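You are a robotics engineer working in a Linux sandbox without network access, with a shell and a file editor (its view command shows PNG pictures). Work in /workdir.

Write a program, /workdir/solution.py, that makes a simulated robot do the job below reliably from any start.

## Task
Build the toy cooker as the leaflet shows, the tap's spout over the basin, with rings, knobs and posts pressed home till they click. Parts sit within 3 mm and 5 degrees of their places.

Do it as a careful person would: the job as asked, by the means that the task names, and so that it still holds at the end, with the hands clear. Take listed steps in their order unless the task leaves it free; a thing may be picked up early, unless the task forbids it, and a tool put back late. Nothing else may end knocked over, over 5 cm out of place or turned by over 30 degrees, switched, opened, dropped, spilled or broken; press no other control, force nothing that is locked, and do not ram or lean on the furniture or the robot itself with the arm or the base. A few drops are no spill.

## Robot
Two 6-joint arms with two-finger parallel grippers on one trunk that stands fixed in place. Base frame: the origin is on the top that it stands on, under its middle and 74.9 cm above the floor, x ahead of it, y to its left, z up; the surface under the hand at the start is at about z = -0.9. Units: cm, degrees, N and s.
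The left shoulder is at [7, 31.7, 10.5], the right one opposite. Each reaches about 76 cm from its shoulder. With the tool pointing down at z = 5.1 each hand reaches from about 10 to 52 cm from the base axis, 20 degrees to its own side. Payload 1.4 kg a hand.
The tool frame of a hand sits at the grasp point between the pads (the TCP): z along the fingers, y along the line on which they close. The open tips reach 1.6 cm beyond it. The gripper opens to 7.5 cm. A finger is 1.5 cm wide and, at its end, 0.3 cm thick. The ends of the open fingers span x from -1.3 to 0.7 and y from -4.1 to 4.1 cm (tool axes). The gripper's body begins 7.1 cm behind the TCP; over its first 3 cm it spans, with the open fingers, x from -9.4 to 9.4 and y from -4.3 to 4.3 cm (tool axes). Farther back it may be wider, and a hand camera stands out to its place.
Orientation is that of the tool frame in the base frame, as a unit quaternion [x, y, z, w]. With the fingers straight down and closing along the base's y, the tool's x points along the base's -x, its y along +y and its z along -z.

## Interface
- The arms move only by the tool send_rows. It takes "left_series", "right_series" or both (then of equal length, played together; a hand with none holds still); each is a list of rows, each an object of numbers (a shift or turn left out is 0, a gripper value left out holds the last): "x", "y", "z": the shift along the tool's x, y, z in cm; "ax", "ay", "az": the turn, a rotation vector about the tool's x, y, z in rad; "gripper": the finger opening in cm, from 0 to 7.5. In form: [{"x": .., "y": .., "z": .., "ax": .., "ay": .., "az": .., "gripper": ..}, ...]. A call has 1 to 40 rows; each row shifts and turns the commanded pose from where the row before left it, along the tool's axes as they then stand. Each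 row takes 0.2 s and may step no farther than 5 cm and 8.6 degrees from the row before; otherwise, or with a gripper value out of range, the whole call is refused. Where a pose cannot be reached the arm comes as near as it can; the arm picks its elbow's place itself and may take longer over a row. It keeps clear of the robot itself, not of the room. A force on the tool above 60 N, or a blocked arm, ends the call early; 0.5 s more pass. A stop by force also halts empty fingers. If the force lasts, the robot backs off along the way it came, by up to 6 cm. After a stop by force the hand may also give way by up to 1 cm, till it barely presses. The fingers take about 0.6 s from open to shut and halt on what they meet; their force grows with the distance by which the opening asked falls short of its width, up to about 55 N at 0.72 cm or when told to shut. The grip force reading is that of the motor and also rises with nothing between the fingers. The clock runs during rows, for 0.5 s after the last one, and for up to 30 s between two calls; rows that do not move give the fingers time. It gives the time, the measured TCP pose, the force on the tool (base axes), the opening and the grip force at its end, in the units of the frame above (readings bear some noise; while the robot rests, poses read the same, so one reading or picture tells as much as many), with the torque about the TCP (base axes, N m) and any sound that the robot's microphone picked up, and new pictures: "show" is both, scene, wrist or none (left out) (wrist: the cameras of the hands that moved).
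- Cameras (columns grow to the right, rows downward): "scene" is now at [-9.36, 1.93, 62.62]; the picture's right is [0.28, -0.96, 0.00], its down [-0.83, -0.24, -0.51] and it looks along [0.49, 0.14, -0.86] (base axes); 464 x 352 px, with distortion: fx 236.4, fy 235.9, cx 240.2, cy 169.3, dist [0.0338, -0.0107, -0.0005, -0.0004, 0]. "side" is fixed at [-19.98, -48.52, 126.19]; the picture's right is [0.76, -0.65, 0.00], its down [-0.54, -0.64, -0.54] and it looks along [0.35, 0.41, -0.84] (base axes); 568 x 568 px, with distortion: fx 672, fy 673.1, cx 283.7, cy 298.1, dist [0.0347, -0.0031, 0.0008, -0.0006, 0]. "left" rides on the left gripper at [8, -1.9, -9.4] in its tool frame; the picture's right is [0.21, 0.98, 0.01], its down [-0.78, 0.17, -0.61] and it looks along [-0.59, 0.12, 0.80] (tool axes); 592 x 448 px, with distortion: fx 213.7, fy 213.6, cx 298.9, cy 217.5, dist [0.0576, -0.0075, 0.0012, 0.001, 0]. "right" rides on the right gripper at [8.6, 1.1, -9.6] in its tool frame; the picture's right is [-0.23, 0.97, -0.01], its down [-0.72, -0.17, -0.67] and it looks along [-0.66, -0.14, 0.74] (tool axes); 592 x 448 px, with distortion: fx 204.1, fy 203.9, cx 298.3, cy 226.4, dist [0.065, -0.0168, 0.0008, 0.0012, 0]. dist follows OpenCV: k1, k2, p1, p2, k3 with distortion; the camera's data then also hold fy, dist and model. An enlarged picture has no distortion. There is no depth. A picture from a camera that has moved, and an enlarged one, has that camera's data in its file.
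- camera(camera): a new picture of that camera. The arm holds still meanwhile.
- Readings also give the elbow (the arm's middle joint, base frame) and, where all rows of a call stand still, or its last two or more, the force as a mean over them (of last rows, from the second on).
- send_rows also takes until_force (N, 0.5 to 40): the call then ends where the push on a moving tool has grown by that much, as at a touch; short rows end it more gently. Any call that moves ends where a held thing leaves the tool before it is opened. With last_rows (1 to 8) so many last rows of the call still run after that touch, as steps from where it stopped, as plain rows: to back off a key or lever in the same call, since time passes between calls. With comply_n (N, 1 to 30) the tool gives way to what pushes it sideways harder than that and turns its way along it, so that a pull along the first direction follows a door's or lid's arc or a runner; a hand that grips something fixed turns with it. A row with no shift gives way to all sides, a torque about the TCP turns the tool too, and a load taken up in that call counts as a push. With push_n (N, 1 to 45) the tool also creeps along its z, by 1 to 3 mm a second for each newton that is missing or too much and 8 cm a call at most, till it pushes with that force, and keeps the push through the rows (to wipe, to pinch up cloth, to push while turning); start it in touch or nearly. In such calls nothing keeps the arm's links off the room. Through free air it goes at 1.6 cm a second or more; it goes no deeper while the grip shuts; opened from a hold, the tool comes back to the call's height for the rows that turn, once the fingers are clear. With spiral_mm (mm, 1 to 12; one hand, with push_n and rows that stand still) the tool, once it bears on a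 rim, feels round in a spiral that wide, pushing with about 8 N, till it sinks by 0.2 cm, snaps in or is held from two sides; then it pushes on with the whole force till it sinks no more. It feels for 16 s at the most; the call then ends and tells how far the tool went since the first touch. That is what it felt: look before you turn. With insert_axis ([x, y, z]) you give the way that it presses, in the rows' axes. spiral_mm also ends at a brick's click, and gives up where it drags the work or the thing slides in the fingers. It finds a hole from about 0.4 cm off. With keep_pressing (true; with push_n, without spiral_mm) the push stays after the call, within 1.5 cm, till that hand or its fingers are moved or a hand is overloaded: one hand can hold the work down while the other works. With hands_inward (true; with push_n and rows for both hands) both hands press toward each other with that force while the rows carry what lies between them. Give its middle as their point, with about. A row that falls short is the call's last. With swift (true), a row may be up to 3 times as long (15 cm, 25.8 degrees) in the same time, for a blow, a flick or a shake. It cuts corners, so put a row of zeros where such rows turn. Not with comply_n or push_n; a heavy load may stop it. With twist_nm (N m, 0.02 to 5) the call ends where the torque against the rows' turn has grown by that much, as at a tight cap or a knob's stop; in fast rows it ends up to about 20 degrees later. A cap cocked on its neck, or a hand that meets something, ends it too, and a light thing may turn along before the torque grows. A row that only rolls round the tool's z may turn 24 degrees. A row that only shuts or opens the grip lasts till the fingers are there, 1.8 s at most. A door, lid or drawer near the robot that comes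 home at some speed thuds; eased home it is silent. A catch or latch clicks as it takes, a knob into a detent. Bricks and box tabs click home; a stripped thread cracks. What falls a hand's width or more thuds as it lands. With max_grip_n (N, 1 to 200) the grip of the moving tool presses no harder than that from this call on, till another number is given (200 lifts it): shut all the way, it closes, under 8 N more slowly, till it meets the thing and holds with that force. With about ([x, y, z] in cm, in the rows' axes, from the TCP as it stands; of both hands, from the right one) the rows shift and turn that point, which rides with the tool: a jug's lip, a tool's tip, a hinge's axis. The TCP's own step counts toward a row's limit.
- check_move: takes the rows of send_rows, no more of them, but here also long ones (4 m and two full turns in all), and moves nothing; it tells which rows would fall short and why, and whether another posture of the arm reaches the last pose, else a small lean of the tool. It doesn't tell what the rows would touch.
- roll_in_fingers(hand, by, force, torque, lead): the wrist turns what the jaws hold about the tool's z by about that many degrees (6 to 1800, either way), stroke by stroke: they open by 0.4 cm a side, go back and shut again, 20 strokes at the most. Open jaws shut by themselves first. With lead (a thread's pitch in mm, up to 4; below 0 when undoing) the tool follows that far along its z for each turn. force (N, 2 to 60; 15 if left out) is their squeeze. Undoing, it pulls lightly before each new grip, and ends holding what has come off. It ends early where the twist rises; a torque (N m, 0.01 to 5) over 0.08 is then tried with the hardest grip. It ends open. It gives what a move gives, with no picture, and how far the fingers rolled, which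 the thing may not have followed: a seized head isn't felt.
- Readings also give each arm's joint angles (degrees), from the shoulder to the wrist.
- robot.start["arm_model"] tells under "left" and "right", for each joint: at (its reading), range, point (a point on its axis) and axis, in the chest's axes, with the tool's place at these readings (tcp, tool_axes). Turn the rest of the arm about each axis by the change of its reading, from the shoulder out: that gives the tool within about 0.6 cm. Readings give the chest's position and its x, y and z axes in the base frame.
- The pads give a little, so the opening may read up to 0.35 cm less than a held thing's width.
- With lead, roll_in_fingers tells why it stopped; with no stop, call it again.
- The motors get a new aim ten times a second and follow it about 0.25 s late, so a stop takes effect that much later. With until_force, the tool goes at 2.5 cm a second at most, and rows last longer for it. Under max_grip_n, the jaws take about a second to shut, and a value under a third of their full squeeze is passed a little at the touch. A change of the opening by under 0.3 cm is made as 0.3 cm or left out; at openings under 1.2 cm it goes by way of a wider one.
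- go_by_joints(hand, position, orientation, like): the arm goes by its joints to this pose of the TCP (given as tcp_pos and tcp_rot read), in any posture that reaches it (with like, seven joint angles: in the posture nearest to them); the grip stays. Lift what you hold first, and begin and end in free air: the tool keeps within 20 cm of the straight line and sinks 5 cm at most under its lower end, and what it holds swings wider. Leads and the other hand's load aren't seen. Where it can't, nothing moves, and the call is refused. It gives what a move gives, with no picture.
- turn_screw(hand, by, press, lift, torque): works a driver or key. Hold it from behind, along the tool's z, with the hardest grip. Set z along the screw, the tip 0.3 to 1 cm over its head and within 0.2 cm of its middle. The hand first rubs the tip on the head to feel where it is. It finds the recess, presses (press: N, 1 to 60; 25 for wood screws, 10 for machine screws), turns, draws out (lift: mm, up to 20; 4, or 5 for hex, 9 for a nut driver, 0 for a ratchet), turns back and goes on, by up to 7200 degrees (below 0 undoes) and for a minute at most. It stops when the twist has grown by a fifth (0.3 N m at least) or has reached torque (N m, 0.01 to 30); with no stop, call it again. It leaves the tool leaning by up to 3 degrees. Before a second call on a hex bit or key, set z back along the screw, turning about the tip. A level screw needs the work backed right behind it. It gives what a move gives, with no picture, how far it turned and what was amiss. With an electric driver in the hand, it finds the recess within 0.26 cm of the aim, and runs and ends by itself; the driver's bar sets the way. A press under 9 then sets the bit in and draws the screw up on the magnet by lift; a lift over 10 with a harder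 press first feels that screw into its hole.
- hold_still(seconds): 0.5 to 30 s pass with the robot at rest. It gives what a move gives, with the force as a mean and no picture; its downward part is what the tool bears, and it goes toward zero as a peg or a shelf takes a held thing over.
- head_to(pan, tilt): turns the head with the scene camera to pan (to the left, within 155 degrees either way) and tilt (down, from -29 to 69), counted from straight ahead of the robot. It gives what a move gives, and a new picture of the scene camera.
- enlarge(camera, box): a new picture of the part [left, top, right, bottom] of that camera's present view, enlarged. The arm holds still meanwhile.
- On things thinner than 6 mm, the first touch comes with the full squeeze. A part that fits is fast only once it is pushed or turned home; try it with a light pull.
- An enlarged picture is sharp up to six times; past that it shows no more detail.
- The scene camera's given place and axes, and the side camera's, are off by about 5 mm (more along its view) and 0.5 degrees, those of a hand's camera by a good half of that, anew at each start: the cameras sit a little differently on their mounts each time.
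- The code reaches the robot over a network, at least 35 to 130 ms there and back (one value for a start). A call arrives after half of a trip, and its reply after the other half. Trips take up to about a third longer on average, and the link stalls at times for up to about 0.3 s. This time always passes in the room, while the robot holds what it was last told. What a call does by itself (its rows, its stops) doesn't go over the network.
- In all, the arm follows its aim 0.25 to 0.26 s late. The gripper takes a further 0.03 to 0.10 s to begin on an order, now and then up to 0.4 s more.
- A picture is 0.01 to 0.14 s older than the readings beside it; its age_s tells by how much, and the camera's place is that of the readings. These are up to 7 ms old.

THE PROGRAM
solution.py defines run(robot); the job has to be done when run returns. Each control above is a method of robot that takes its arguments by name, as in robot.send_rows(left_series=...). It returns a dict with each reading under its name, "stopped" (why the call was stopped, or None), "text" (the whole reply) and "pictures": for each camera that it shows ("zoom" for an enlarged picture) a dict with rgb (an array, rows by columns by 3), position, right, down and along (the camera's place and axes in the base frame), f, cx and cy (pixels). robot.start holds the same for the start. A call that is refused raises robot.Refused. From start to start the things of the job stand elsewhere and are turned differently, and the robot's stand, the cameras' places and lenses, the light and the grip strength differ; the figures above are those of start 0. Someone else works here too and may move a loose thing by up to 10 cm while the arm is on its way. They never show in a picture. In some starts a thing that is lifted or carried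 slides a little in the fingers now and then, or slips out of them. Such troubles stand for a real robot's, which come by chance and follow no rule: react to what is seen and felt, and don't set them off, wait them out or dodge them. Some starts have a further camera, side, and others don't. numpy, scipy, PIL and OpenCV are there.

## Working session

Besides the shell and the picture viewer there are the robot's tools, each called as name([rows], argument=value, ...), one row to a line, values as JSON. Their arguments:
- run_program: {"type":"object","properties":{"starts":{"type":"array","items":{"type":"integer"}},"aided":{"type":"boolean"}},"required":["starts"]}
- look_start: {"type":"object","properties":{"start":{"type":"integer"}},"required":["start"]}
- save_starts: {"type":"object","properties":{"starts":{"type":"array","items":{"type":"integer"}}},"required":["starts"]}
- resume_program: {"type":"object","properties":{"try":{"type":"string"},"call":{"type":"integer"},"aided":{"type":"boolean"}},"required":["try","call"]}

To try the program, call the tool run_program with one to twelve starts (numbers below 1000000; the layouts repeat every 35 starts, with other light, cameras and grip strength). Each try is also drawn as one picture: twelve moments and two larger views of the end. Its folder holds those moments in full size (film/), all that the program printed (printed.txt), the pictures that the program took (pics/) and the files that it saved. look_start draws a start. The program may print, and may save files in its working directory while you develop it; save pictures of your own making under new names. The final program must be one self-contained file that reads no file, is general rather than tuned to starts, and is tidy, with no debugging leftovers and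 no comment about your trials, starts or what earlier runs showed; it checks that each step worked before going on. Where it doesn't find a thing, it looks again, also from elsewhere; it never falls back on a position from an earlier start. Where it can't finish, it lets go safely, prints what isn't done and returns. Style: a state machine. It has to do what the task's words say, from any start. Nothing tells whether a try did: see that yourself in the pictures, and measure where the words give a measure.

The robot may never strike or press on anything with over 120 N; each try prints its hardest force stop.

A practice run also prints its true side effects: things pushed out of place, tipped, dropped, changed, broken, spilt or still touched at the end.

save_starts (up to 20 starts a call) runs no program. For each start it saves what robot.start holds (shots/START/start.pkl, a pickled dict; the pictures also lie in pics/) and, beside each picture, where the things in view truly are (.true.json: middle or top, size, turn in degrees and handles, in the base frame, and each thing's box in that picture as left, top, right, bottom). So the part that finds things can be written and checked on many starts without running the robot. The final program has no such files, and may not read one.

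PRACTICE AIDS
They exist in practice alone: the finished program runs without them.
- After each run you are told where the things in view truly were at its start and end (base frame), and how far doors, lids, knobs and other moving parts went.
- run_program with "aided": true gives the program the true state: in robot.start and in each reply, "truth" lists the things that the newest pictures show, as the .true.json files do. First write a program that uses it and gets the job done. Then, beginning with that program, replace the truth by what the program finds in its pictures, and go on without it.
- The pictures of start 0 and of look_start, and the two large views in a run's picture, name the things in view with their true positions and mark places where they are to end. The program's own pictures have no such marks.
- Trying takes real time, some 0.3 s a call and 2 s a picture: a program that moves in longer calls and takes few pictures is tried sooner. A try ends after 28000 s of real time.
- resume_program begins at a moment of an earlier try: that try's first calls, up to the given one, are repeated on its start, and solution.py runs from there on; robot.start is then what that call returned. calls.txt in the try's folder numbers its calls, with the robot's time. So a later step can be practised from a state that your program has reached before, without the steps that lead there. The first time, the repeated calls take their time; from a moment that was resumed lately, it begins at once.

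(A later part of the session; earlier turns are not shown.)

```bash
cd /workdir && sed -n 1,250p src/f_survey.py
```

```text
# ---------------------------------------------------------------- finding things

def filled_rest(kinds):
    """The rest with the parts that start in it."""
    d, scale = REST, kinds["rest"].scale
    return [Thing(kinds["rest"])] + [
        Thing(kinds[name], shift(*np.multiply((x, y, d["floor"]), scale)), "rest") for name, x, y in
        (("board", 0, d["board_y"]), ("post", -d["post_x"], d["post_y"]), ("post", d["post_x"], d["post_y"]))]


def best_of(tuples):
    return max(tuples, key=lambda values: values[0])


def sliding(things, reach, degrees, height=0.1):
    """The play of things that stand on the table as one; a part that has fallen may lie aslant on something."""
    upright, slant = things[0].kind.round and abs(things[0].pose[2, 2]) > 0.9, 3 * things[0].fallen
    return Play(things, shift(*things[0].middle), (reach, reach, height + slant / 20),
                (slant, slant, 0 if upright else degrees))


def leaning(thing, reach, degrees):
    """The play of a part that stands loosely in a slot."""
    return Play([thing], thing.pose @ shift(z=0.8), (reach, reach, reach / 3),
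                (degrees, 0.1, 0.3) if thing.kind.name == "board" else degrees)


class Finder:
    """Looks for things on the table: first by their colours, then by their outlines."""

    def __init__(self, room):
        self.room, self.refuted = room, {}              # by kind and camera, where a closer look has found nothing

    def perches(self, thing):
        """The things on top of which a part that has fallen may lie and show."""
        return self.room.named("rest" if thing.kind.name == "post" else "block") * thing.fallen

    def cells(self, step, round_about=(25, 0), reach=95, perches=()):
        """Points that the arms can get at, on the free part of the table and on top of those things."""
        points = grid(*[np.arange(-reach, reach + 0.01, step)] * 2, [self.room.table]) + (*round_about[:2], 0)
        free = (self.room.inset(points) > 1) & (length(points[:, :2] - round_about[:2]) <= reach)
        free &= np.min([length(points[:, :2] - base[:2]) for base in ARM_BASES.values()], 0) < 78
        free &= box_distance(points, ROBOT_BOXES) > 1.5
        for thing in self.room.at("table"):
            under = box_distance(carry(inverse(thing.pose), points + (0, 0, 1)), thing.kind.boxes[:1]) < 0.4
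            points[under, 2] = thing.corners[:8, 2].max()
            free &= ~under | (thing in perches)
        return points[free]

    def top_view(self, pictures, maps, height=0.0):
        """The highest value that the pictures' maps have at that height over each cell of the room's grid."""
        cells = np.insert(np.indices(Room.CELLS[:2], float).reshape(2, -1).T, 2, self.room.table + height, 1)
        return np.max([lookup(image, picture.pixels(cells + Room.CORNER)) for picture, image in zip(pictures, maps)],
                      0).reshape(Room.CELLS[:2])

    def map_table(self, pictures):
        top = ndimage.binary_opening(self.top_view(pictures, [p.colour("table") for p in pictures]) > 0.6, iterations=1)
        labels, count = ndimage.label(top)
        sizes = np.bincount(labels[top], minlength=count + 1)
        if sizes.max() < 1000:
            raise Trouble("the table is not to be seen")
        cells = np.argwhere(sizes[labels] > 120) + Room.CORNER[:2]
        corners = cv2.boxPoints(cv2.minAreaRect(cells.astype(np.float32)))
        self.room.edges = ConvexHull(corners).equations - (0, 0, 1)

    def map_clutter(self, pictures):
        """Takes whatever is neither table nor known for an obstacle, as high as the pictures allow it to be."""
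        strange = [picture.strange(self.room.things) for picture in pictures]
        inside = self.room.inset(np.moveaxis(np.indices(Room.CELLS[:2]), 0, -1) + Room.CORNER[:2]) > 2.5
        standing = ndimage.binary_opening(inside & (self.top_view(pictures, strange) > 0))
        tallest = 2 * ndimage.maximum_filter(ndimage.distance_transform_edt(standing), 15)
        heights = np.zeros(Room.CELLS[:2])
        for height in range(int(tallest.max())):
            standing &= (self.top_view(pictures, strange, height) > 0) & (height < tallest)
            heights += standing
        self.room.set_clutter(heights)

    def candidates(self, group, lies, pictures, cells, count):
        """The poses on these cells at which a group of things has the right colours, the best first."""
        kind, found = group[0].kind, []
        members = [(t.kind, inverse(group[0].pose) @ t.pose) for t in group
                   if t is group[0] or (t.place, t.kind.name) == ("rest", "post")]
        stands = kind.stands(lies, 12)
        for picture in pictures:
            known = np.pad(picture.covered([t for t in self.room.things if t not in self.perches(group[0])]), 1)
            maps = [np.where(known, np.float32(0.2), picture.colour(part.colour)) for part, _ in members]
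            for stand in stands:
                probes = cells[:, None] + carry(stand @ members[-1][1], members[-1][0].skin[:3])
                poses = shift(*cells[lookup(maps[-1], picture.pixels(probes)).mean(1) > 0.25].T) @ stand
                poses = poses[self.room.inset(carry(poses, kind.corners[:8])).min(1) > -3]
                scores = np.mean([colour_match(picture, part, inverse(picture.pose) @ poses @ place, image)
                                  for (part, place), image in zip(members, maps)], 0)
                best = np.argsort(-scores)[:300 // len(stands) + 10]
                found += [(scores[i], poses[i]) for i in best if scores[i] > 0.15]
        chosen, middle = [], shift(*kind.middle)
        for _, pose in sorted(found, key=lambda pair: -pair[0]):
            if len(chosen) < count:
                distances, angles = gap(np.reshape(chosen, (-1, 4, 4)) @ middle, pose @ middle)
                if not ((distances < 0.25 * kind.radius + 1.5) & (angles < 30 * DEG)).any():
                    chosen.append(pose)
        return chosen

    def in_sight(self, thing, picture):
        """The share of a thing that neither the robot nor a large thing hides in a picture."""
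        points = carry(thing.pose, thing.kind.skin)
        there = carry(inverse(picture.pose), points)
        concealed = self.room.concealed(points, picture.pose[None, :3, 3]) & (not thing.kind.large)
        return (picture.holds(picture.project(there)) & ~picture.behind_robot(there) & ~concealed).mean()

    def match(self, group, pose, picture, reach, degrees, rounds):
        """Fits a group to a picture near a pose; gives a merit from 0 to 1, the pose, and the share in sight."""
        things = copy_at(group, pose)
        plays = [sliding(things, reach, degrees)]
        plays += [leaning(t, 0.06, 2 if t.kind.name == "board" else 0.3) for t in things[1:] if t.place == "rest"]
        fit = Fit([picture], things, plays, [thing for thing in self.room.things if thing not in group])
        fit.search(things[:4], rounds, 200 * len(plays)).polish()
        merits = [fit.merit(thing) for thing in things[:len(plays)]]
        merit = min(np.mean(merits), 1.2 * merits[0]) * ramp(fit.colour(things[0]), 0.05, 0.4)
        self.fit = fit  #D
        return merit, things[0].pose, self.in_sight(things[0], picture)

    def confirm(self, group, view, camera):
        """Whether a group still stands about where it did, as far as a view or else a closer look can tell."""
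        merit, pose, shown = self.match(group, group[0].pose, view, 0.2, 1, 0)
        if merit < 0.4 and shown > 0.7:
            merit, pose, _ = self.match(group, group[0].pose, camera.zoom(group[0].corners, 3), 0.4, 4, 6)
            note("confirm", group[0].kind.name, "%.2f" % merit)  #D
            if merit < 0.3:
                return False
            set_down(group, pose)
        return True

    def showing(self, parts, picture):
        """How well those of these parts that are in view show at their places on the block."""
        block = self.room.block
        fit = Fit([picture], [block] + parts, [Play([picture], block.pose, 0.4, 0.6)], self.room.things)
        fit.search([block], 7).polish(0.15)
        self.fit = fit  #D
        return {part: fit.quality(part) for part in parts if fit.shows(part)}

    def judge(self, group, pose, picture, reach, degrees, trust=1.0):
        """The merit and the pose of a find; a small part has to be in plain sight."""
        merit, pose, shown = self.match(group, pose, picture, reach, degrees, 6)
        return trust * merit * (1 if group[0].kind.large else ramp(shown, 0.4, 0.9)), pose

    def recognise(self, group, picture, near):
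        """The merit and the pose of the best fit of a group near a point."""
        kind, fits = group[0].kind, [(0, None)]
        cells = self.cells(0.7 + kind.radius / 30, near, 3, self.perches(group[0]))
        for i, lie in enumerate(kind.lies):
            trust = 0.75 if kind.round and i else 1                     # plain sides fit more easily than the top
            for pose in self.candidates(group, [lie], [picture], cells, 5 if kind.name == "tap" else 3):
                if best_of(fits)[0] * kind.contrast < 0.7 * trust:
                    fits.append(self.judge(group, pose, picture, 0.4 + kind.radius / 25, 8, trust))
        merit, best = best_of(fits)
        if merit > 0.1:
            fits += [self.judge(group, pose, picture, 0.25, 3) for pose in self.lookalikes(kind, best)]
        return best_of(fits)

    def lookalikes(self, kind, pose):
        """The poses that are easily taken for this one: turned end for end, or rolled about the long axis."""
        if kind.name == "rest":
            return [pose @ shift(y=2 * REST["post_y"] * kind.scale) @ turn(Z, np.pi)]
        if kind.name == "post" and pose[2, 2] < 0.5:
            over = shift(z=POST["shoulder"] * kind.scale) @ UPSIDE_DOWN
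            return [pose @ over, pose @ turn(Z, np.pi / 2), pose @ over @ turn(Z, np.pi / 2)]
        rolled = [turn(Z, heading(pose @ ON_ITS_SIDE) - heading(lie @ ON_ITS_SIDE)) @ lie for lie in kind.lies]
        return [shift(*(pose - other)[:2, 3], self.room.table) @ other for other in rolled if kind.name == "tap"]

    def find(self, group, views, camera):
        """Takes closer looks where a missing group last was, and at likely places in the views, till it is found."""
        first, kind, looked_at = group[0], group[0].kind, []
        least, area = (0.62, (first.middle, 33)) if kind.name == "post" else (0.38, ())     # floors are of wood too
        found, refuted = [(least, None, None)], self.refuted.setdefault((kind.name, camera), [])

        def closer_look(pose):
            return camera.zoom(np.vstack([thing.corners for thing in copy_at(group, pose)]), 3)

        for pose, place in first.haunts * (camera.name == "scene"):
            if all(gap(pose, twin.pose)[0] > 2 for twin in self.room.named(kind.name)):
                first.place = place
                found.append((*self.judge(group, pose, closer_look(pose), 0.6, 4), place))
                note("  recall", kind.name, "%.2f" % found[-1][0])  #D
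        first.place, cells = "table", self.cells(0.8 + kind.radius / 18, *area, perches=self.perches(first))
        for pose in self.candidates(group, kind.lies, views, cells, 60):
            middle = Thing(kind, pose).middle
            if len(looked_at) == 4 or best_of(found)[0] > least + 0.17:
                break
            if all(length(middle - point) > 3 for point in refuted + looked_at):
                looked_at.append(middle)
                found.append((*self.recognise(group, closer_look(pose), middle), "table"))
                note("  look", kind.name, middle[:2], "%.2f" % found[-1][0])  #D
                if found[-1][0] < least - 0.1:
                    refuted.append(middle)
        _, pose, place = best_of(found)
        if place:
            first.place = place
            self.room.missing.remove(group)
            self.room.things += set_down(group, pose)
            note("FOUND", kind.name, first.middle, "%.2f" % _, first.pose[2, :3], place)  #D

    def find_missing(self, views, camera):
        """Large things go first and metal ones last, so that what is found cannot be taken for the others."""
        for group in sorted(self.room.missing, key=lambda g: (g[0].kind.colour == "metal", -g[0].kind.radius)):
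            self.find(group, views, camera)

    def find_sized(self, make, views, camera):
        """Finds a thing whose size is not known yet."""
        kind, best, pictures = make(1.0), (0.2, []), []
        for pose in self.candidates([Thing(kind)], kind.lies, views, self.cells(2), 4):
            thing = Thing(kind, pose)
            if not pictures or length(thing.middle - pictures[-1][1]) > 5:
                if best[0] > 0.5:
                    break
                pictures.append((camera.zoom(carry(pose, kind.corners), 5), thing.middle))
            picture, eye = pictures[-1][0], pictures[-1][0].pose[:3, 3]
            sight = shift(*thing.middle)
            sight[:3, :3] = np.transpose([*halo(eye - thing.middle, 4)[:2], unit(eye - thing.middle)])
            plays = [Play([thing], sight, (0, 0, 4.5), 0), sliding([thing], kind.radius / 10, 8, 0)]
            fit = Fit([picture], [thing], plays)
            if fit.search([thing], 9, 600).polish(0.5).quality(thing) > best[0]:
                foot = (thing.pose @ inverse(kind.lies[0]))[:3, 3]
                sized = make((eye[2] - self.room.table) / (eye[2] - foot[2]))
                pose = shift(*eye + sized.scale * (foot - eye)) @ turn(Z, heading(thing.pose)) @ sized.lies[0]
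                best = fit.quality(thing), [Thing(sized, pose)]
        note("SIZED", kind.name, "%.2f" % best[0], [(t.middle[:2], round(t.kind.scale, 3)) for t in best[1]])  #D
        self.room.things += best[1]


# ---------------------------------------------------------------- calibration

class Calibration:
    """Works out from views of the block how joint readings and camera mounts are off, and the toy's size."""
    BLOCK_SPREADS = np.array([2, 2, 0.6, 2 * DEG, 0.03])                # place, heading, size
    HEAD_SPREADS = np.array([[0.5, 0.5, 0.9, 0.5 * DEG, 0.5 * DEG, 0.5 * DEG],          # the camera's mount
                             [0.8, 0.8, 0.2, 0.7 * DEG, 1.0 * DEG, 0]])                 # the mast's foot
    ARM_SPREADS = np.array([np.array([1.2, 1.0, 1.5, 2.8, 2.5, 2.8]) * DEG,             # the joints' zeros
                            [0.25, 0.25, 0.25, 0.3 * DEG, 0.3 * DEG, 0.3 * DEG],        # the camera's mount
                            [0.4, 0.4, 0.3, 0.7 * DEG, 1.3 * DEG, 0],                   # the arm's foot
                            0.3 * SAG + 0.03 * DEG, 0.5 * BACKLASH])
    UNSTEADY = np.r_[[0.05] * 3, [0.13 * DEG] * 3]                      # what no calibration explains

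    def __init__(self, room, head, block):
        self.room, self.head, self.block = room, head, block
        self.first = np.r_[block.pose[:2, 3], room.table, heading(block.pose), block.kind.scale]
        self.sightings = {camera: [] for camera in [head] + room.arms}
        self.values = np.zeros(17 + self.ARM_SPREADS.size * len(room.arms))
```

```bash
cd /workdir && ls runs/040_start275/pics | grep png | awk -F_ '$1>=148 && $1<=186' | tr '\n' ' '; cat mc; sed -n 1,60p src/d_arm.py >/dev/null; grep -n "" runs/040_start278/calls.txt | head -0
```

```text
170_zoom.png 171_scene.png 172_zoom.png 176_scene.png 177_zoom.png 178_zoom.png 179_zoom.png 183_zoom.png #!/usr/bin/env python3
"""mc cols width run:call[,call..] ...: montage of the pictures of calls"""
import sys,cv2; sys.path.insert(0,'/workdir')
from pa import *
from mont import mont
c,w=int(sys.argv[1]),int(sys.argv[2]); I=[];N=[]
for a in sys.argv[3:]:
    d,cs=a.split(':'); R=Run(d if 'start' in d else d.replace('_','_start'))
    for k in map(int,cs.split(',')):
        i=list(withrgb(R.L[k-R.base][2])['pictures'].values())[0]['rgb'][:,:,::-1]; f=min(w/i.shape[1],.76*w/i.shape[0])
        I.append(cv2.resize(i,None,fx=f,fy=f,interpolation=cv2.INTER_AREA if f<1 else cv2.INTER_CUBIC)); N.append('%s:%d'%(d,k))
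mont(I,c,'/workdir/v/a.png',N)
```

```bash
cd /workdir && sed -n 95,345p src/d_arm.py
```

```text
        self.base = self.given_base = shift(*ARM_BASES[side])
        self.offsets, self.sag, self.backlash, self.read_q = np.zeros(6), SAG, BACKLASH, np.zeros(6)
        self.read(robot.start)
        self.command = self.read_q                      # the posture of the commanded pose
        self.aim, self.lead = self.q, np.zeros(6)       # the posture wanted, and by how much the command leads it
        self.given_mount = inverse(tool_at(self.base, self.read_q)) @ given_pose(robot.start["pictures"][side])
        self.hand, self.clicks = hand_balls(self.given_mount[:3, 3]), 0

    # -- where it is

    def read(self, reply):
        pose = shift(*reply[self.side + "_tcp_pos"])
        pose[:3, :3] = Rotation.from_quat(reply[self.side + "_tcp_rot"]).as_matrix()
        read_q = joints_for(self.given_base, pose)
        self.slack = np.clip(self.slack - (read_q - self.read_q) / (self.backlash + 1e-6), -1, 1)
        self.read_q, self.opening, self.reply = read_q, reply[self.side + "_grip_width"], reply

    def as_true(self, read_q, slack=0):
        return read_q + self.offsets + self.sag * own_weight(read_q) + self.backlash * slack

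    def as_read(self, q):
        guess = 2 * q - self.as_true(q)
        return guess + q - self.as_true(guess)

    @property
    def q(self):
        return self.as_true(self.read_q, self.slack)

    @property
    def tool(self):
        return tool_at(self.base, self.q)

    @property
    def target(self):
        return tool_at(self.base, self.aim)

    @property
    def stowed(self):
        return abs(self.aim - STOWED).max() < 8 * DEG

    @property
    def force(self):
        return np.array(self.reply[self.side + "_contact_force"])

    @property
    def mount(self):
        return self.given_mount @ twist(self.mount_error)

    @property
    def pose(self):
        return self.tool @ self.mount

    def true_pose(self, given, slack):
        read_q = joints_for(self.given_base, given @ inverse(self.given_mount))
        return tool_at(self.base, self.as_true(read_q, slack)) @ self.mount

    def limits(self, margin=0.0):
        return JOINT_LOW + self.offsets + margin, JOINT_HIGH + self.offsets - margin

    def open_hand(self, opening):
        """The centres of the hand's balls in the tool frame, for one or many openings."""
        return self.hand[:, :3] + np.multiply.outer(np.multiply.outer(opening / 2, self.hand[:, 4]), (0, 1, 0))

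    def balls(self, q, opening, loaded=False):
        """Centres and radii of balls that cover the hand, what it holds, and the links, in postures q[n, 6]."""
        frames = links(self.base, q)
        groups = [(frames[-1], self.open_hand(opening), self.hand[:, 3])]
        if loaded and self.load:
            groups.append((frames[-1] @ self.grip, self.load.kind.balls[:, :3], self.load.kind.balls[:, 3]))
        groups += [(frames[link], balls[:, :3], balls[:, 3]) for link, balls in LINK_BALLS.items()]
        return (np.concatenate([carry(frame, centres) for frame, centres, _ in groups], 1),
                np.concatenate([radii for _, _, radii in groups]))

    def fits(self, kind):
        """Which grasps keep all of the hand but its pads clear of the part."""
        room = box_distance(carry(kind.grasps, self.open_hand(kind.widths + 1.6)), kind.boxes) - self.hand[:, 3]
        return (room > np.where(self.hand[:, 4] == 0, 0.6, 0.1)).all(1)

    def way_up(self, tool, height):
        """Postures that lift the fingertips straight up from a pose; the hand tips where the wrist needs it."""
        way, tilt, (low, high) = [joints_for(self.base, tool)], 0.0, self.limits(1.5 * DEG)
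        hinge = shift(*(tool @ shift(z=FINGER_TIP))[:3, 3]) @ turn(Z, way[0][0])
        for z in np.arange(0.5, height + 0.01, 0.5):
            tilts = tilt + np.array([0, 0.5, -0.5, 1, -1, 1.5, -1.5, 2, -2, 3, -3, 5, -5, 8, -8]) * DEG
            q = np.nan_to_num(joints_for(self.base, shift(z=z) @ hinge @ turn(Y, tilts) @ inverse(hinge) @ tool))
            good = np.flatnonzero(((q > low) & (q < high)).all(1) & (q[:, 2] > 25 * DEG))
            if len(good) == 0:
                break
            tilt = tilts[good[0]]
            way.append(q[good[0]])
        return np.array(way)

    # -- moving it

    def call(self, rows, **options):
        reply = self.robot.send_rows(**{self.side + "_series": rows}, **options)
        for arm in self.room.arms:
            arm.read(reply)
        self.clicks += any(word in str(self.reply.get("heard")) for word in ("snap", "click"))
        if self.load:
            self.load.pose = self.tool @ self.grip

    def pick_up(self, thing, grasp, grip):
        self.load, self.grasp, self.grip, self.held_at, thing.place = thing, grasp, grip, self.opening, "hand"

    @property
    def has_lost_load(self):
        return self.load is not None and self.opening < max(self.held_at - 0.8, self.held_at / 2)

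    def send(self, commands):
        """Takes the commanded pose through these read postures, one a row."""
        commands = np.vstack([self.command, commands])
        poses = tool_at(self.given_base, commands)
        self.call([dict(zip(("x", "y", "z", "ax", "ay", "az"), map(float, step)))
                   for step in untwist(inverse(poses[:-1]) @ poses[1:])])
        self.command = commands[-1]
        if self.reply["stopped"] or self.has_lost_load:
            passed = np.linspace(commands[:-1], commands[1:], 9).reshape(-1, 6)
            reset = "is now the measured" in self.reply["text"]
            self.command = self.read_q if reset else passed[length(passed - self.read_q).argmin()]
            self.aim, self.lead = self.as_true(self.command), np.zeros(6)
            raise Trouble(self.reply["stopped"] or f"the {self.load.kind.name} has slipped out of the fingers")
        short = re.search(r"row (\d+): ([^;]*); short by ([\d.]+) cm and ([\d.]+)", self.reply["text"])
        if short:                                       # the commanded pose stays where the arm could get to
            row, lack, weights = int(short[1]), float(short[3]) + float(short[4]) / 10, (1, 0.1 / DEG)
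            undone = min(lack / (np.dot(gap(*poses[row - 1:row + 1]), weights) + 1e-6), 1)
            self.command = commands[row] + undone * (commands[row - 1] - commands[row])
            if lack + np.dot(gap(poses[row], poses[-1]), weights) > 1:
                self.aim, self.lead = self.as_true(self.command), np.zeros(6)
                self.room.guard += 0.7 * ("body" in short[2])
                raise Trouble(f"the {self.side} arm has fallen short of its aim")

    def follow(self, way, pace, lead=None):
        """Moves the aim along a line of postures, easing in and out, by at most that pace (cm a row)."""
        if not np.isfinite(way).all():
            raise Trouble(f"out of the {self.side} arm's reach")
        leads = np.linspace(self.lead, self.lead if lead is None else lead, len(way) + 1)[1:]
        line = np.vstack([self.command, np.clip(self.as_read(way) + leads, JOINT_LOW, JOINT_HIGH)])
        poses = tool_at(self.given_base, line)
        distances, angles = gap(poses[:-1], poses[1:])
        gone = np.r_[0, np.cumsum(np.max([distances, 34 * angles, 28 * abs(np.diff(line, axis=0)).max(1)], 0) + 1e-6)]
        calls = int(gone[-1] / pace / 36) + 1
        count = int(min(gone[-1] / pace / calls + 4, 2 * gone[-1] / pace + 2))
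        speeds = np.minimum(np.minimum(np.arange(count), np.arange(count)[::-1]) + 1, 4)
        for call in range(calls):
            along = gone[-1] * (call + np.cumsum(speeds) / speeds.sum()) / calls
            self.send(np.transpose([np.interp(along, gone, joint) for joint in line.T]))
        self.aim, self.lead = way[-1], leads[-1]

    def swing(self, way):
        self.follow(way[1:], 2.6 if self.load else 4.0, np.zeros(6))

    def travel(self, q, margin=2.5):
        """Goes to a posture by a way that keeps clear of everything."""
        if not np.isfinite(q).all():
            raise Trouble(f"out of the {self.side} arm's reach")
        if abs(q - self.aim).max() > 0.5 * DEG:
            for way in self.room.path(self, q, margin):
                self.swing(way)

    def hover(self, tool, height=10.0):
        """Travels to a place above a pose where the hand is well clear of everything."""
        way = self.way_up(tool, height)
        room = self.room.clearances(self, np.nan_to_num(way), self.opening, loaded=True)[0]
        self.travel(way[(np.minimum(room, 3) - 0.01 * abs(np.arange(len(way)) - 3)).argmax()])

    def descend(self, tool):
        """Comes down on a pose from above."""
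        self.follow(self.way_up(tool, self.target[2, 3] - tool[2, 3])[::-1], 1.0)

    def rise(self, height):
        self.follow(self.way_up(self.target, height), 1.5)

    def slide(self, tool, pace=1.0):
        """Takes the tool straight to a pose."""
        self.follow(joints_for(self.base, blend(self.target, tool, np.linspace(0, 1, 13)[1:])), pace)

    def lean(self, lead, pace=1.0):
        """Changes by how much the command leads the aim."""
        self.follow(np.tile(self.aim, (12, 1)), pace, lead)

    def settle(self, within, tries):
        """Makes up for what the soft joints lag behind."""
        for _ in range(tries):
            distance, angle = gap(self.tool, self.target)
            if distance + 3 * angle > within:
                self.lean(np.clip(self.lead + self.aim - self.q, -4 * DEG, 4 * DEG))

    def stray(self):
        """The change of posture that would undo what the tool has turned and gone sideways from its aim."""
        return joints_for(self.base, shift(z=self.tool[2, 3] - self.target[2, 3]) @ self.target) - self.q

    def step_down(self, depth):
        self.follow(joints_for(self.base, shift(z=-depth) @ self.target)[None], 0.6, self.lead + 0.8 * self.stray())

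    @property
    def held_up(self):
        """By how much something keeps the tool above its aim."""
        return self.tool[2, 3] - self.target[2, 3]

    def strength(self, q, point):
        """The hardest push straight down at a point that the soft joints can give in these postures, in N."""
        return MOST_LEAD / length(joint_torques(links(self.base, q), point, -UP) / STIFFNESS)

    def bear_down(self, point, most):
        """Leads the soft joints so that they press straight down at a point, harder and harder, till a click."""
        clicks = self.clicks
        for force in np.arange(most % 6 + 6, most + 1, 6):
            more = np.clip(self.force + (0, 0, -force), (-3, -3, -9), 3) * (0.4, 0.4, 1)
            leads = self.lead + np.linspace(0, joint_torques(links(self.base, self.q), point, more) / STIFFNESS, 9)[1:]
            leads = leads[length(self.as_read(self.aim) + leads - self.read_q) < MOST_LEAD]
            if self.clicks > clicks or len(leads) == 0:
                break
            self.lean(leads[-1], 0.6)
            note("  push", force, self.force, self.reply[self.side + "_moment"], self.clicks - clicks, "%.0f" % self.strength(self.q, point), "%.1f" % (length(self.lead) / DEG))  #D

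    def urge(self, point, depth):
        """Presses lightly straight down at a point, which merely lowering the soft arm does not, to sink that deep."""
        lead, goal = self.lead, self.held_up - depth
        for overdrive in 1.0, 1.6, 2.2, 2.8:
            if self.held_up > goal:
                torques = joint_torques(links(self.base, self.q), point, -UP)
                give = torques / STIFFNESS
                self.lean(lead + self.q - self.aim + overdrive * give / (100 * give @ torques), 0.6)
                note("  urge", overdrive, "%.1f N" % (overdrive / (100 * give @ torques)), (self.tool - self.target)[:3, 3], self.force)  #D
        self.follow(np.linspace(self.aim, joints_for(self.base, shift(z=self.held_up) @ self.target), 12), 0.6, lead)

    def haul(self, tools, lift):
        """Drags a heavy thing through these poses, bearing some of its weight (N); the joints' lag is made up for."""
        self.lean(self.lead + joint_torques(links(self.base, self.q), self.tool[:3, 3], (0, 0, lift)) / STIFFNESS, 0.6)
        for q in joints_for(self.base, tools):
            lead = self.lead + 0.7 * (self.aim - self.q)
            if length(q + lead - self.q) > 23 * DEG:
                break
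            self.follow(np.linspace(self.aim, q, 4)[1:], 0.8, lead)
            note("  haul", untwist(inverse(self.target) @ self.tool) / np.repeat((1, DEG), 3), "%.1f" % (length(lead) / DEG), self.opening, self.force)  #D

    def relax(self):
        """Takes the place where the tool has got to as its aim, so that it pushes no more."""
        for _ in range(2):
            self.follow(np.linspace(self.aim, self.q, 12), 1.5, np.zeros(6))

    def set_jaws(self, opening, force=200):
        self.call([{"gripper": float(np.clip(opening, 0, WIDEST))}, {"x": 0.0}], max_grip_n=force)

    def resync(self):
        """Makes sure, in free air, that the robot has the commanded pose where this program thinks it is."""
        pose = tool_at(self.given_base, self.command)
        self.read(self.robot.go_by_joints(hand=self.side, position=pose[:3, 3].tolist(),
                                          orientation=Rotation.from_matrix(pose[:3, :3]).as_quat().tolist(),
                                          like=list(self.reply[self.side + "_joint angles"])))
```

```bash
cd /workdir && awk '$1<=157 && ($4=="enlarge"||$4=="camera"||$4=="head_to")' runs/040_start275/calls.txt | wc -l; ls runs/040_start275/pics | grep png | sed -n 95,135p | tr '\n' ' '; cat mm
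```

```text
70
226_zoom.png 229_scene.png 230_zoom.png 231_scene.png 232_zoom.png 233_zoom.png 234_zoom.png 235_zoom.png 236_zoom.png 239_left.png 240_zoom.png 241_zoom.png 242_zoom.png 243_zoom.png 245_left.png 246_zoom.png 247_zoom.png 248_zoom.png 249_zoom.png 252_left.png 253_zoom.png 254_zoom.png 255_zoom.png 256_zoom.png 258_left.png 259_zoom.png 260_zoom.png 261_zoom.png 262_zoom.png 264_left.png 265_zoom.png 266_zoom.png 267_zoom.png 268_zoom.png 270_left.png 271_zoom.png 272_zoom.png 273_zoom.png 274_zoom.png 280_right.png 281_zoom.png #!/usr/bin/env python3
"""mm cols width files...: montage into v/a.png, each fitted into width x 0.76 width"""
import sys,cv2; sys.path.insert(0,'/workdir')
from mont import mont
c,w=int(sys.argv[1]),int(sys.argv[2]); fs=sys.argv[3:]; I=[cv2.imread(f) for f in fs]
I=[cv2.resize(i,None,fx=k,fy=k,interpolation=cv2.INTER_AREA if k<1 else cv2.INTER_CUBIC) for i in I for k in [min(w/i.shape[1],.76*w/i.shape[0])]]
mont(I,c,'/workdir/v/a.png',[f.replace('pics/','').replace('ov/','')[:-4][-20:] for f in fs])
```

```bash
cd /workdir/runs/040_start275 && ls pics | grep png | sed -n 68,86p | tr '\n' ' '; F=$(ls pics/*.png | sed -n 71,82p); ../../mm 4 380 $F
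```

```text
172_zoom.png 176_scene.png 177_zoom.png 178_zoom.png 179_zoom.png 183_zoom.png 187_zoom.png 205_scene.png 206_zoom.png 207_zoom.png 208_zoom.png 209_scene.png 210_scene.png 211_zoom.png 212_scene.png 213_zoom.png 214_zoom.png 215_zoom.png 216_zoom.png 
```

View /workdir/v/a.png

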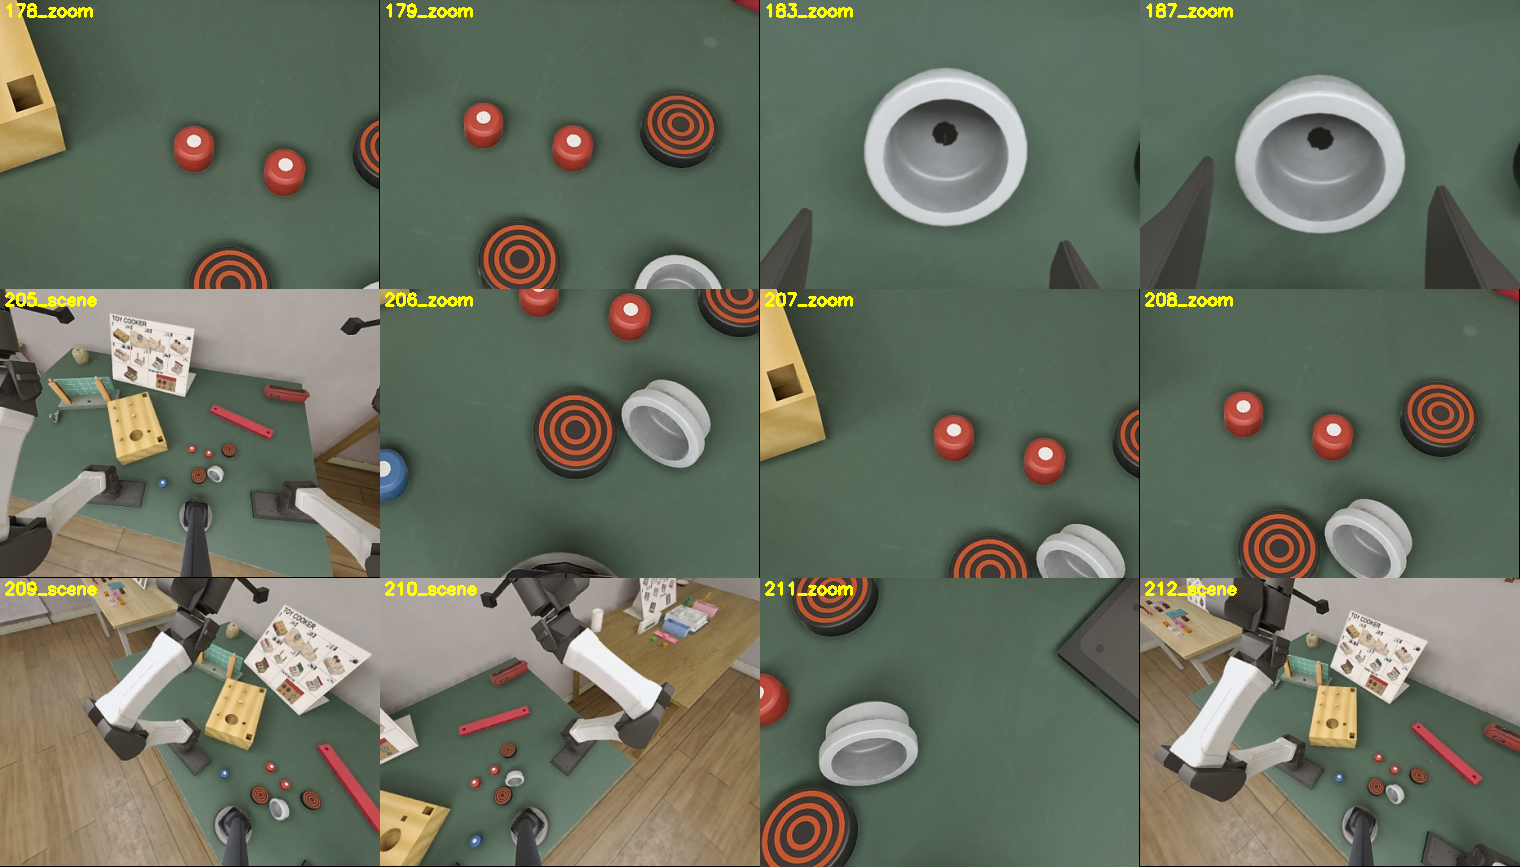

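```bash
cd /workdir && cat build.py; cat dev.py; cat drop.py; cat pa.py; sed -n 1,94p src/d_arm.py
```

```text
"""build.py [dev] [extra files]: concatenates src into solution.py"""
import sys,glob
a=sys.argv[1:]; fs=sorted(glob.glob('/workdir/src/[a-z]_*.py'))
text=''.join(open(f).read() for f in fs)
if a and a[0]=='dev': text+=''.join(open(f).read() for f in ['/workdir/dev.py']+a[1:])
else: text=''.join(l for l in text.splitlines(True) if not l.rstrip().endswith('#D'))
open('/workdir/solution.py','w').write(text); compile(text,'solution.py','exec'); print(len(text.splitlines()),'lines')


# ================================================================ DEV ONLY
import pickle, time, os, sys, traceback
np.set_printoptions(precision=2,suppress=True,linewidth=200)
_LOG=[]; _T0=[0]
def note(*a):
    with open('notes.txt','a') as f: print('[%d %.0f]'%(len(_LOG)-1+_BASE[0],time.process_time()-_T0[0]),*a,file=f)
class Recorder:
    def __init__(s,robot):
        s._r=robot; s.start=robot.start; s.Refused=robot.Refused; _T0[0]=time.process_time(); s._add('start',{},robot.start)
    def _add(s,n,k,r):
        for c,p in r.get('pictures',{}).items(): p['call']=len(_LOG)+_BASE[0]
        e=(n,k,{a:({c:{x:y for x,y in p.items() if x!='rgb'} for c,p in b.items()} if a=='pictures' else b) for a,b in r.items()})
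        _LOG.append(e)
        with open('log.pkl','ab') as f: pickle.dump(e,f)
    def __getattr__(s,n):
        def f(**k):
            try: r=getattr(s._r,n)(**k)
            except s.Refused as e: note('REFUSED',n,str(e)[:300]); raise
            s._add(n,k,r)
            if r.get('stopped'): note('STOPPED',r['stopped'])
            if r.get('heard'): note('HEARD',r['heard'])
            return r
        return f
def true_things():
    out=[]
    for n,k,r in _LOG[::-1]:
        if r.get('truth'): return r['truth']
    return out
def overlay(fit,name,things=None):
    os.makedirs('ov',exist_ok=True)
    for j,p in enumerate(fit.pictures):
        im=p.rgb[:,:,::-1].copy(); k=2 if p.warp.any() else 1.3; im=cv2.resize(im,None,fx=k,fy=k,interpolation=cv2.INTER_CUBIC)
        for pic,t,pts,nr,_ac in fit.sights(things or fit.things,400):
            if pic is p:
                u=p.pixels(carry(t.pose,pts)); d,c=p.seek(u,nr,np.full(len(u),3.0))
                for a,dd,cc in zip(u,d,c): cv2.circle(im,tuple(np.round(((a+.5)*k-.5)*16).astype(int)),14,(0,255,0) if cc>.4 and abs(dd)<1.2 else (255,0,255),-1,cv2.LINE_AA,4)
        cv2.imwrite('ov/%s_%d.jpg'%(name,j),im,[1,88])
_pinit=Picture.__init__
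def _pi(s,data,*a): _pinit(s,data,*a); s.call=data.get('call',-1)
Picture.__init__=_pi
def guarded(f):
    def g(robot):
        try: f(robot)
        except Exception: note(traceback.format_exc()); print('CRASH')
    return g
def change(fit,t):
    a=fit.start[t]@shift(*t.kind.middle); b=t.pose@shift(*t.kind.middle)
    return np.r_[(b-a)[:3,3],untwist(b@inverse(a))[3:]/DEG]
class _P(pickle.Pickler):
    def persistent_id(s,o):
        if isinstance(o,type) and globals().get(o.__name__) is o and o.__module__==Thing.__module__: return ('cls',o.__name__)
        t=type(o).__name__
        if t=='Recorder': return ('robot',)
        if t=='Kind': return ('kind',o.name,float(o.scale))
        if t=='State': return ('state',o.name)
        if t in('Picture','Fit'): return ('none',)
def snapshot(job):
    os.makedirs('st',exist_ok=True); note('==',job.state.name)
    with open('st/%04d_%s.pkl'%(len(_LOG)-1+_BASE[0],job.state.name),'wb') as f:
        c=job.room.clutter; job.room.clutter=None; _P(f).dump(job); job.room.clutter=c
    if globals().get('STOP') and STOP(job): raise SystemExit
def restore(f,robot):
    cache={}
    class U(pickle.Unpickler):
        def persistent_load(s,p):
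            if p[0]=='cls': return globals()[p[1]]
            if p[0]=='robot': return robot
            if p[0]=='state': return State[p[1]]
            if p[0]=='kind':
                if p[1]=='leaflet': return make_leaflet(p[2])
                if p[2] not in cache: cache[p[2]]=make_kinds(p[2])
                return cache[p[2]][p[1]]
    job=U(open(f,'rb')).load(); job.room.set_clutter(job.room.heights); return job
_BASE=[0]
def run(robot):
    robot=Recorder(robot)
    try:
        if globals().get('RESUME'):
            _BASE[0]=int(os.path.basename(RESUME)[:4]); job=restore(RESUME,robot)
            if globals().get('PATCH'): PATCH(job)
        else: job=Job(robot)
        globals()['JOB']=job; job.run()
    except SystemExit: pass
    except Exception: note(traceback.format_exc()); print('CRASH')
# dev only: lets chosen parts fall during their first carry
_plan={0:('basin','ring','red knob','post','plank'),1:('tap','post','plank'),2:('blue knob','ring','post2','plank')}
_n=int(os.getcwd().split('start')[-1]); _todo=list(_plan[_n%3]); _rng=np.random.default_rng(_n); _send=Arm.send
def _dropping(s,commands):
    if s.load and JOB.state.name=='PLACE' and len(commands)>9:
        name=s.load.kind.name
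        if name=='post' and 'post2' in _todo and any(p.place=='home' for p in s.room.named('post')): name='post2'
        if name in _todo:
            _todo.remove(name); k=int(_rng.integers(3,7)) if _n%3<2 else int(_rng.integers(3,len(commands)-1))
            _send(s,commands[:k]); note('DROP',name,k,len(commands),s.load.middle)
            s.set_jaws(s.opening+1.5); s.set_jaws(0); commands=commands[k:k+1]
    _send(s,commands)
Arm.send=_dropping
"""pa.py: helpers to get pictures + job state at a call of a run"""
from rp import *
class Run:
    def __init__(s,d):
        s.d=os.path.abspath(d if d.startswith('/') else '/workdir/runs/'+d); s.L=readlog(s.d)
        if 'restore' not in G: load()
        s.casts={}
        s.snaps=sorted(glob.glob(s.d+'/st/*.pkl'),key=lambda f:(os.path.basename(f)[:4],os.path.getmtime(f))); s.base=int(os.path.basename(s.snaps[0])[:4])
    def job(s,call):
        f=[x for x in s.snaps if int(os.path.basename(x)[:4])<=call][-1]; job=G['restore'](f,None)
        for i in range(int(os.path.basename(f)[:4])+1,call+1):
            n,k,r=s.L[i-s.base]
            for a in job.room.arms:
                if a.side+'_series' in k: a.read(r)
            if n=='head_to': job.head.given=given_pose(r['pictures']['scene'])
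        for cam in job.room.arms+[job.head]:
            if not hasattr(cam,'casts'): cam.casts=s.casts.setdefault(cam.name,[])
        return job
    def pic(s,call,job=None):
        job=job or s.job(call); n,k,r=s.L[call-s.base]; name=k.get('camera','scene')
        cam=job.head if name=='scene' else [a for a in job.room.arms if a.side==name][0]
        return cam.develop(list(withrgb(r)['pictures'].values())[0])
    def truth(s,call):
        for i in range(call-s.base,-1,-1):
            if s.L[i][2].get('truth'): return s.L[i][2]['truth']


# ---------------------------------------------------------------- the head and the arms

class Camera:
    """What the head and the hands share; both tell the true pose of their camera from the one that is given."""

    def __init__(self, robot, room, name):
        self.robot, self.room, self.name = robot, room, name
        self.lens = Lens(robot.start["pictures"][name])
        self.mount_error, self.casts = np.zeros(6), []  # the colour casts that the robot's own grey has shown
        self.slack = np.zeros(6)                        # where each joint lies in its backlash, from -1 to 1

    def develop(self, data):
        pose = self.true_pose(given_pose(data), self.slack)
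        view = inverse(pose)
        hulls = [carry(view, np.add(middle, half * CUBE)) for middle, half in ROBOT_BOXES[:6]]
        balls = [np.c_[carry(view, MAST_BALLS[:, :3]), MAST_BALLS[:, 3]]]
        for arm in self.room.arms:
            centres, radii = arm.balls(arm.q[None], arm.opening)
            balls.append(np.c_[carry(view, centres[0]), radii + 0.3][-7 if arm is self else 0:])
            hulls += [carry(inverse(self.mount) if arm is self else view @ arm.tool, hull)
                      for hull in hand_hulls(arm.opening)]
        picture = Picture(data, pose, hulls, np.vstack(balls))
        if np.allclose(picture.focal, self.lens.focal, 0.01):
            own = cv2.erode(picture.covered([]).astype(np.uint8), np.ones((25, 25))) > 0
            if own.mean() > 0.03:
                self.casts.append((np.median(picture.tones()[own], 0) - ROBOT_TONE) * (1, 1, 0))
        picture.cast = np.median(self.casts or [np.zeros(3)], 0)
        return picture

    def look(self):
        return self.develop(self.robot.camera(camera=self.name)["pictures"][self.name])

    def zoom(self, points, margin):
        """An enlarged picture of these points with a margin (cm) round them."""
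        there = carry(inverse(self.pose), points)
        there = there[there[:, 2] > min(2, there[:, 2].max() - 1)]
        pixels = self.lens.project(there[:, None] + margin * halo(there)).reshape(-1, 2).clip(0, self.lens.size)
        size = np.clip(np.ptp(pixels, axis=0), self.lens.size[0] / 7, self.lens.size)
        low = np.clip((pixels.min(0) + pixels.max(0) - size) / 2, 0, self.lens.size - size)
        reply = self.robot.enlarge(camera=self.name, box=[int(v) for v in (*low, *(low + size))])
        return self.develop(reply["pictures"]["zoom"])


class Head(Camera):
    def __init__(self, robot, room):
        super().__init__(robot, room, "scene")
        self.base, self.given = np.eye(4), given_pose(robot.start["pictures"]["scene"])

    @property
    def pose(self):
        return self.true_pose(self.given, self.slack)

    def true_pose(self, given, _slack):
        return self.base @ given @ twist(self.mount_error)

    def turn_to(self, pan, tilt):
        data = self.robot.head_to(pan=float(pan), tilt=float(tilt))["pictures"]["scene"]
        self.given = given_pose(data)
        return self.develop(data)

    def look_round(self, pans=(50, -50, 5)):
        return [self.turn_to(pan, 56) for pan in pans]

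    @staticmethod
    def angles_for(point, aside):
        """The pan and tilt, in degrees, that look past a point by that much."""
        x, y, z = point - NECK
        return (np.degrees([np.arctan2(y, x), np.arctan2(-z, np.hypot(x, y))]) + aside).clip((-150, 0), (150, 68))

    def zoom(self, points, margin):
        """Turns first if the points are out of view, or show better past the arms from another angle."""
        angles = self.angles_for(points.mean(0), grid((0, 15, -15, 30, -30, 45, -45, 60, -60), (0, 15)))
        poses = [self.pose, *shift(*NECK) @ turn(Z, angles[:, 0] * DEG) @ turn(Y, angles[:, 1] * DEG) @ NECK_TO_EYE]
        centres, radii = (np.concatenate(column, -2 + i) for i, column in
                          enumerate(zip(*[arm.balls(arm.q[None], arm.opening) for arm in self.room.arms])))
        shares = []
        for view in inverse(np.array(poses)):
            there = carry(view, points)
            shares.append((self.lens.holds(self.lens.project(there), 6 + 3 * margin)
                           & ~behind_balls(there, carry(view, centres[0]), radii + 1)).mean())
        if max(shares) > shares[0] + 0.1:
            self.turn_to(*angles[np.argmax(shares) - 1])
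        return super().zoom(points, margin)


class Arm(Camera):
    """An arm with its hand and camera. Poses and joint angles are the true ones unless called read or given."""

    def __init__(self, robot, room, side):
        super().__init__(robot, room, side)
        self.side = side
        self.load = self.grasp = self.grip = self.held_at = None        # what it holds, how, where, and at what opening
```

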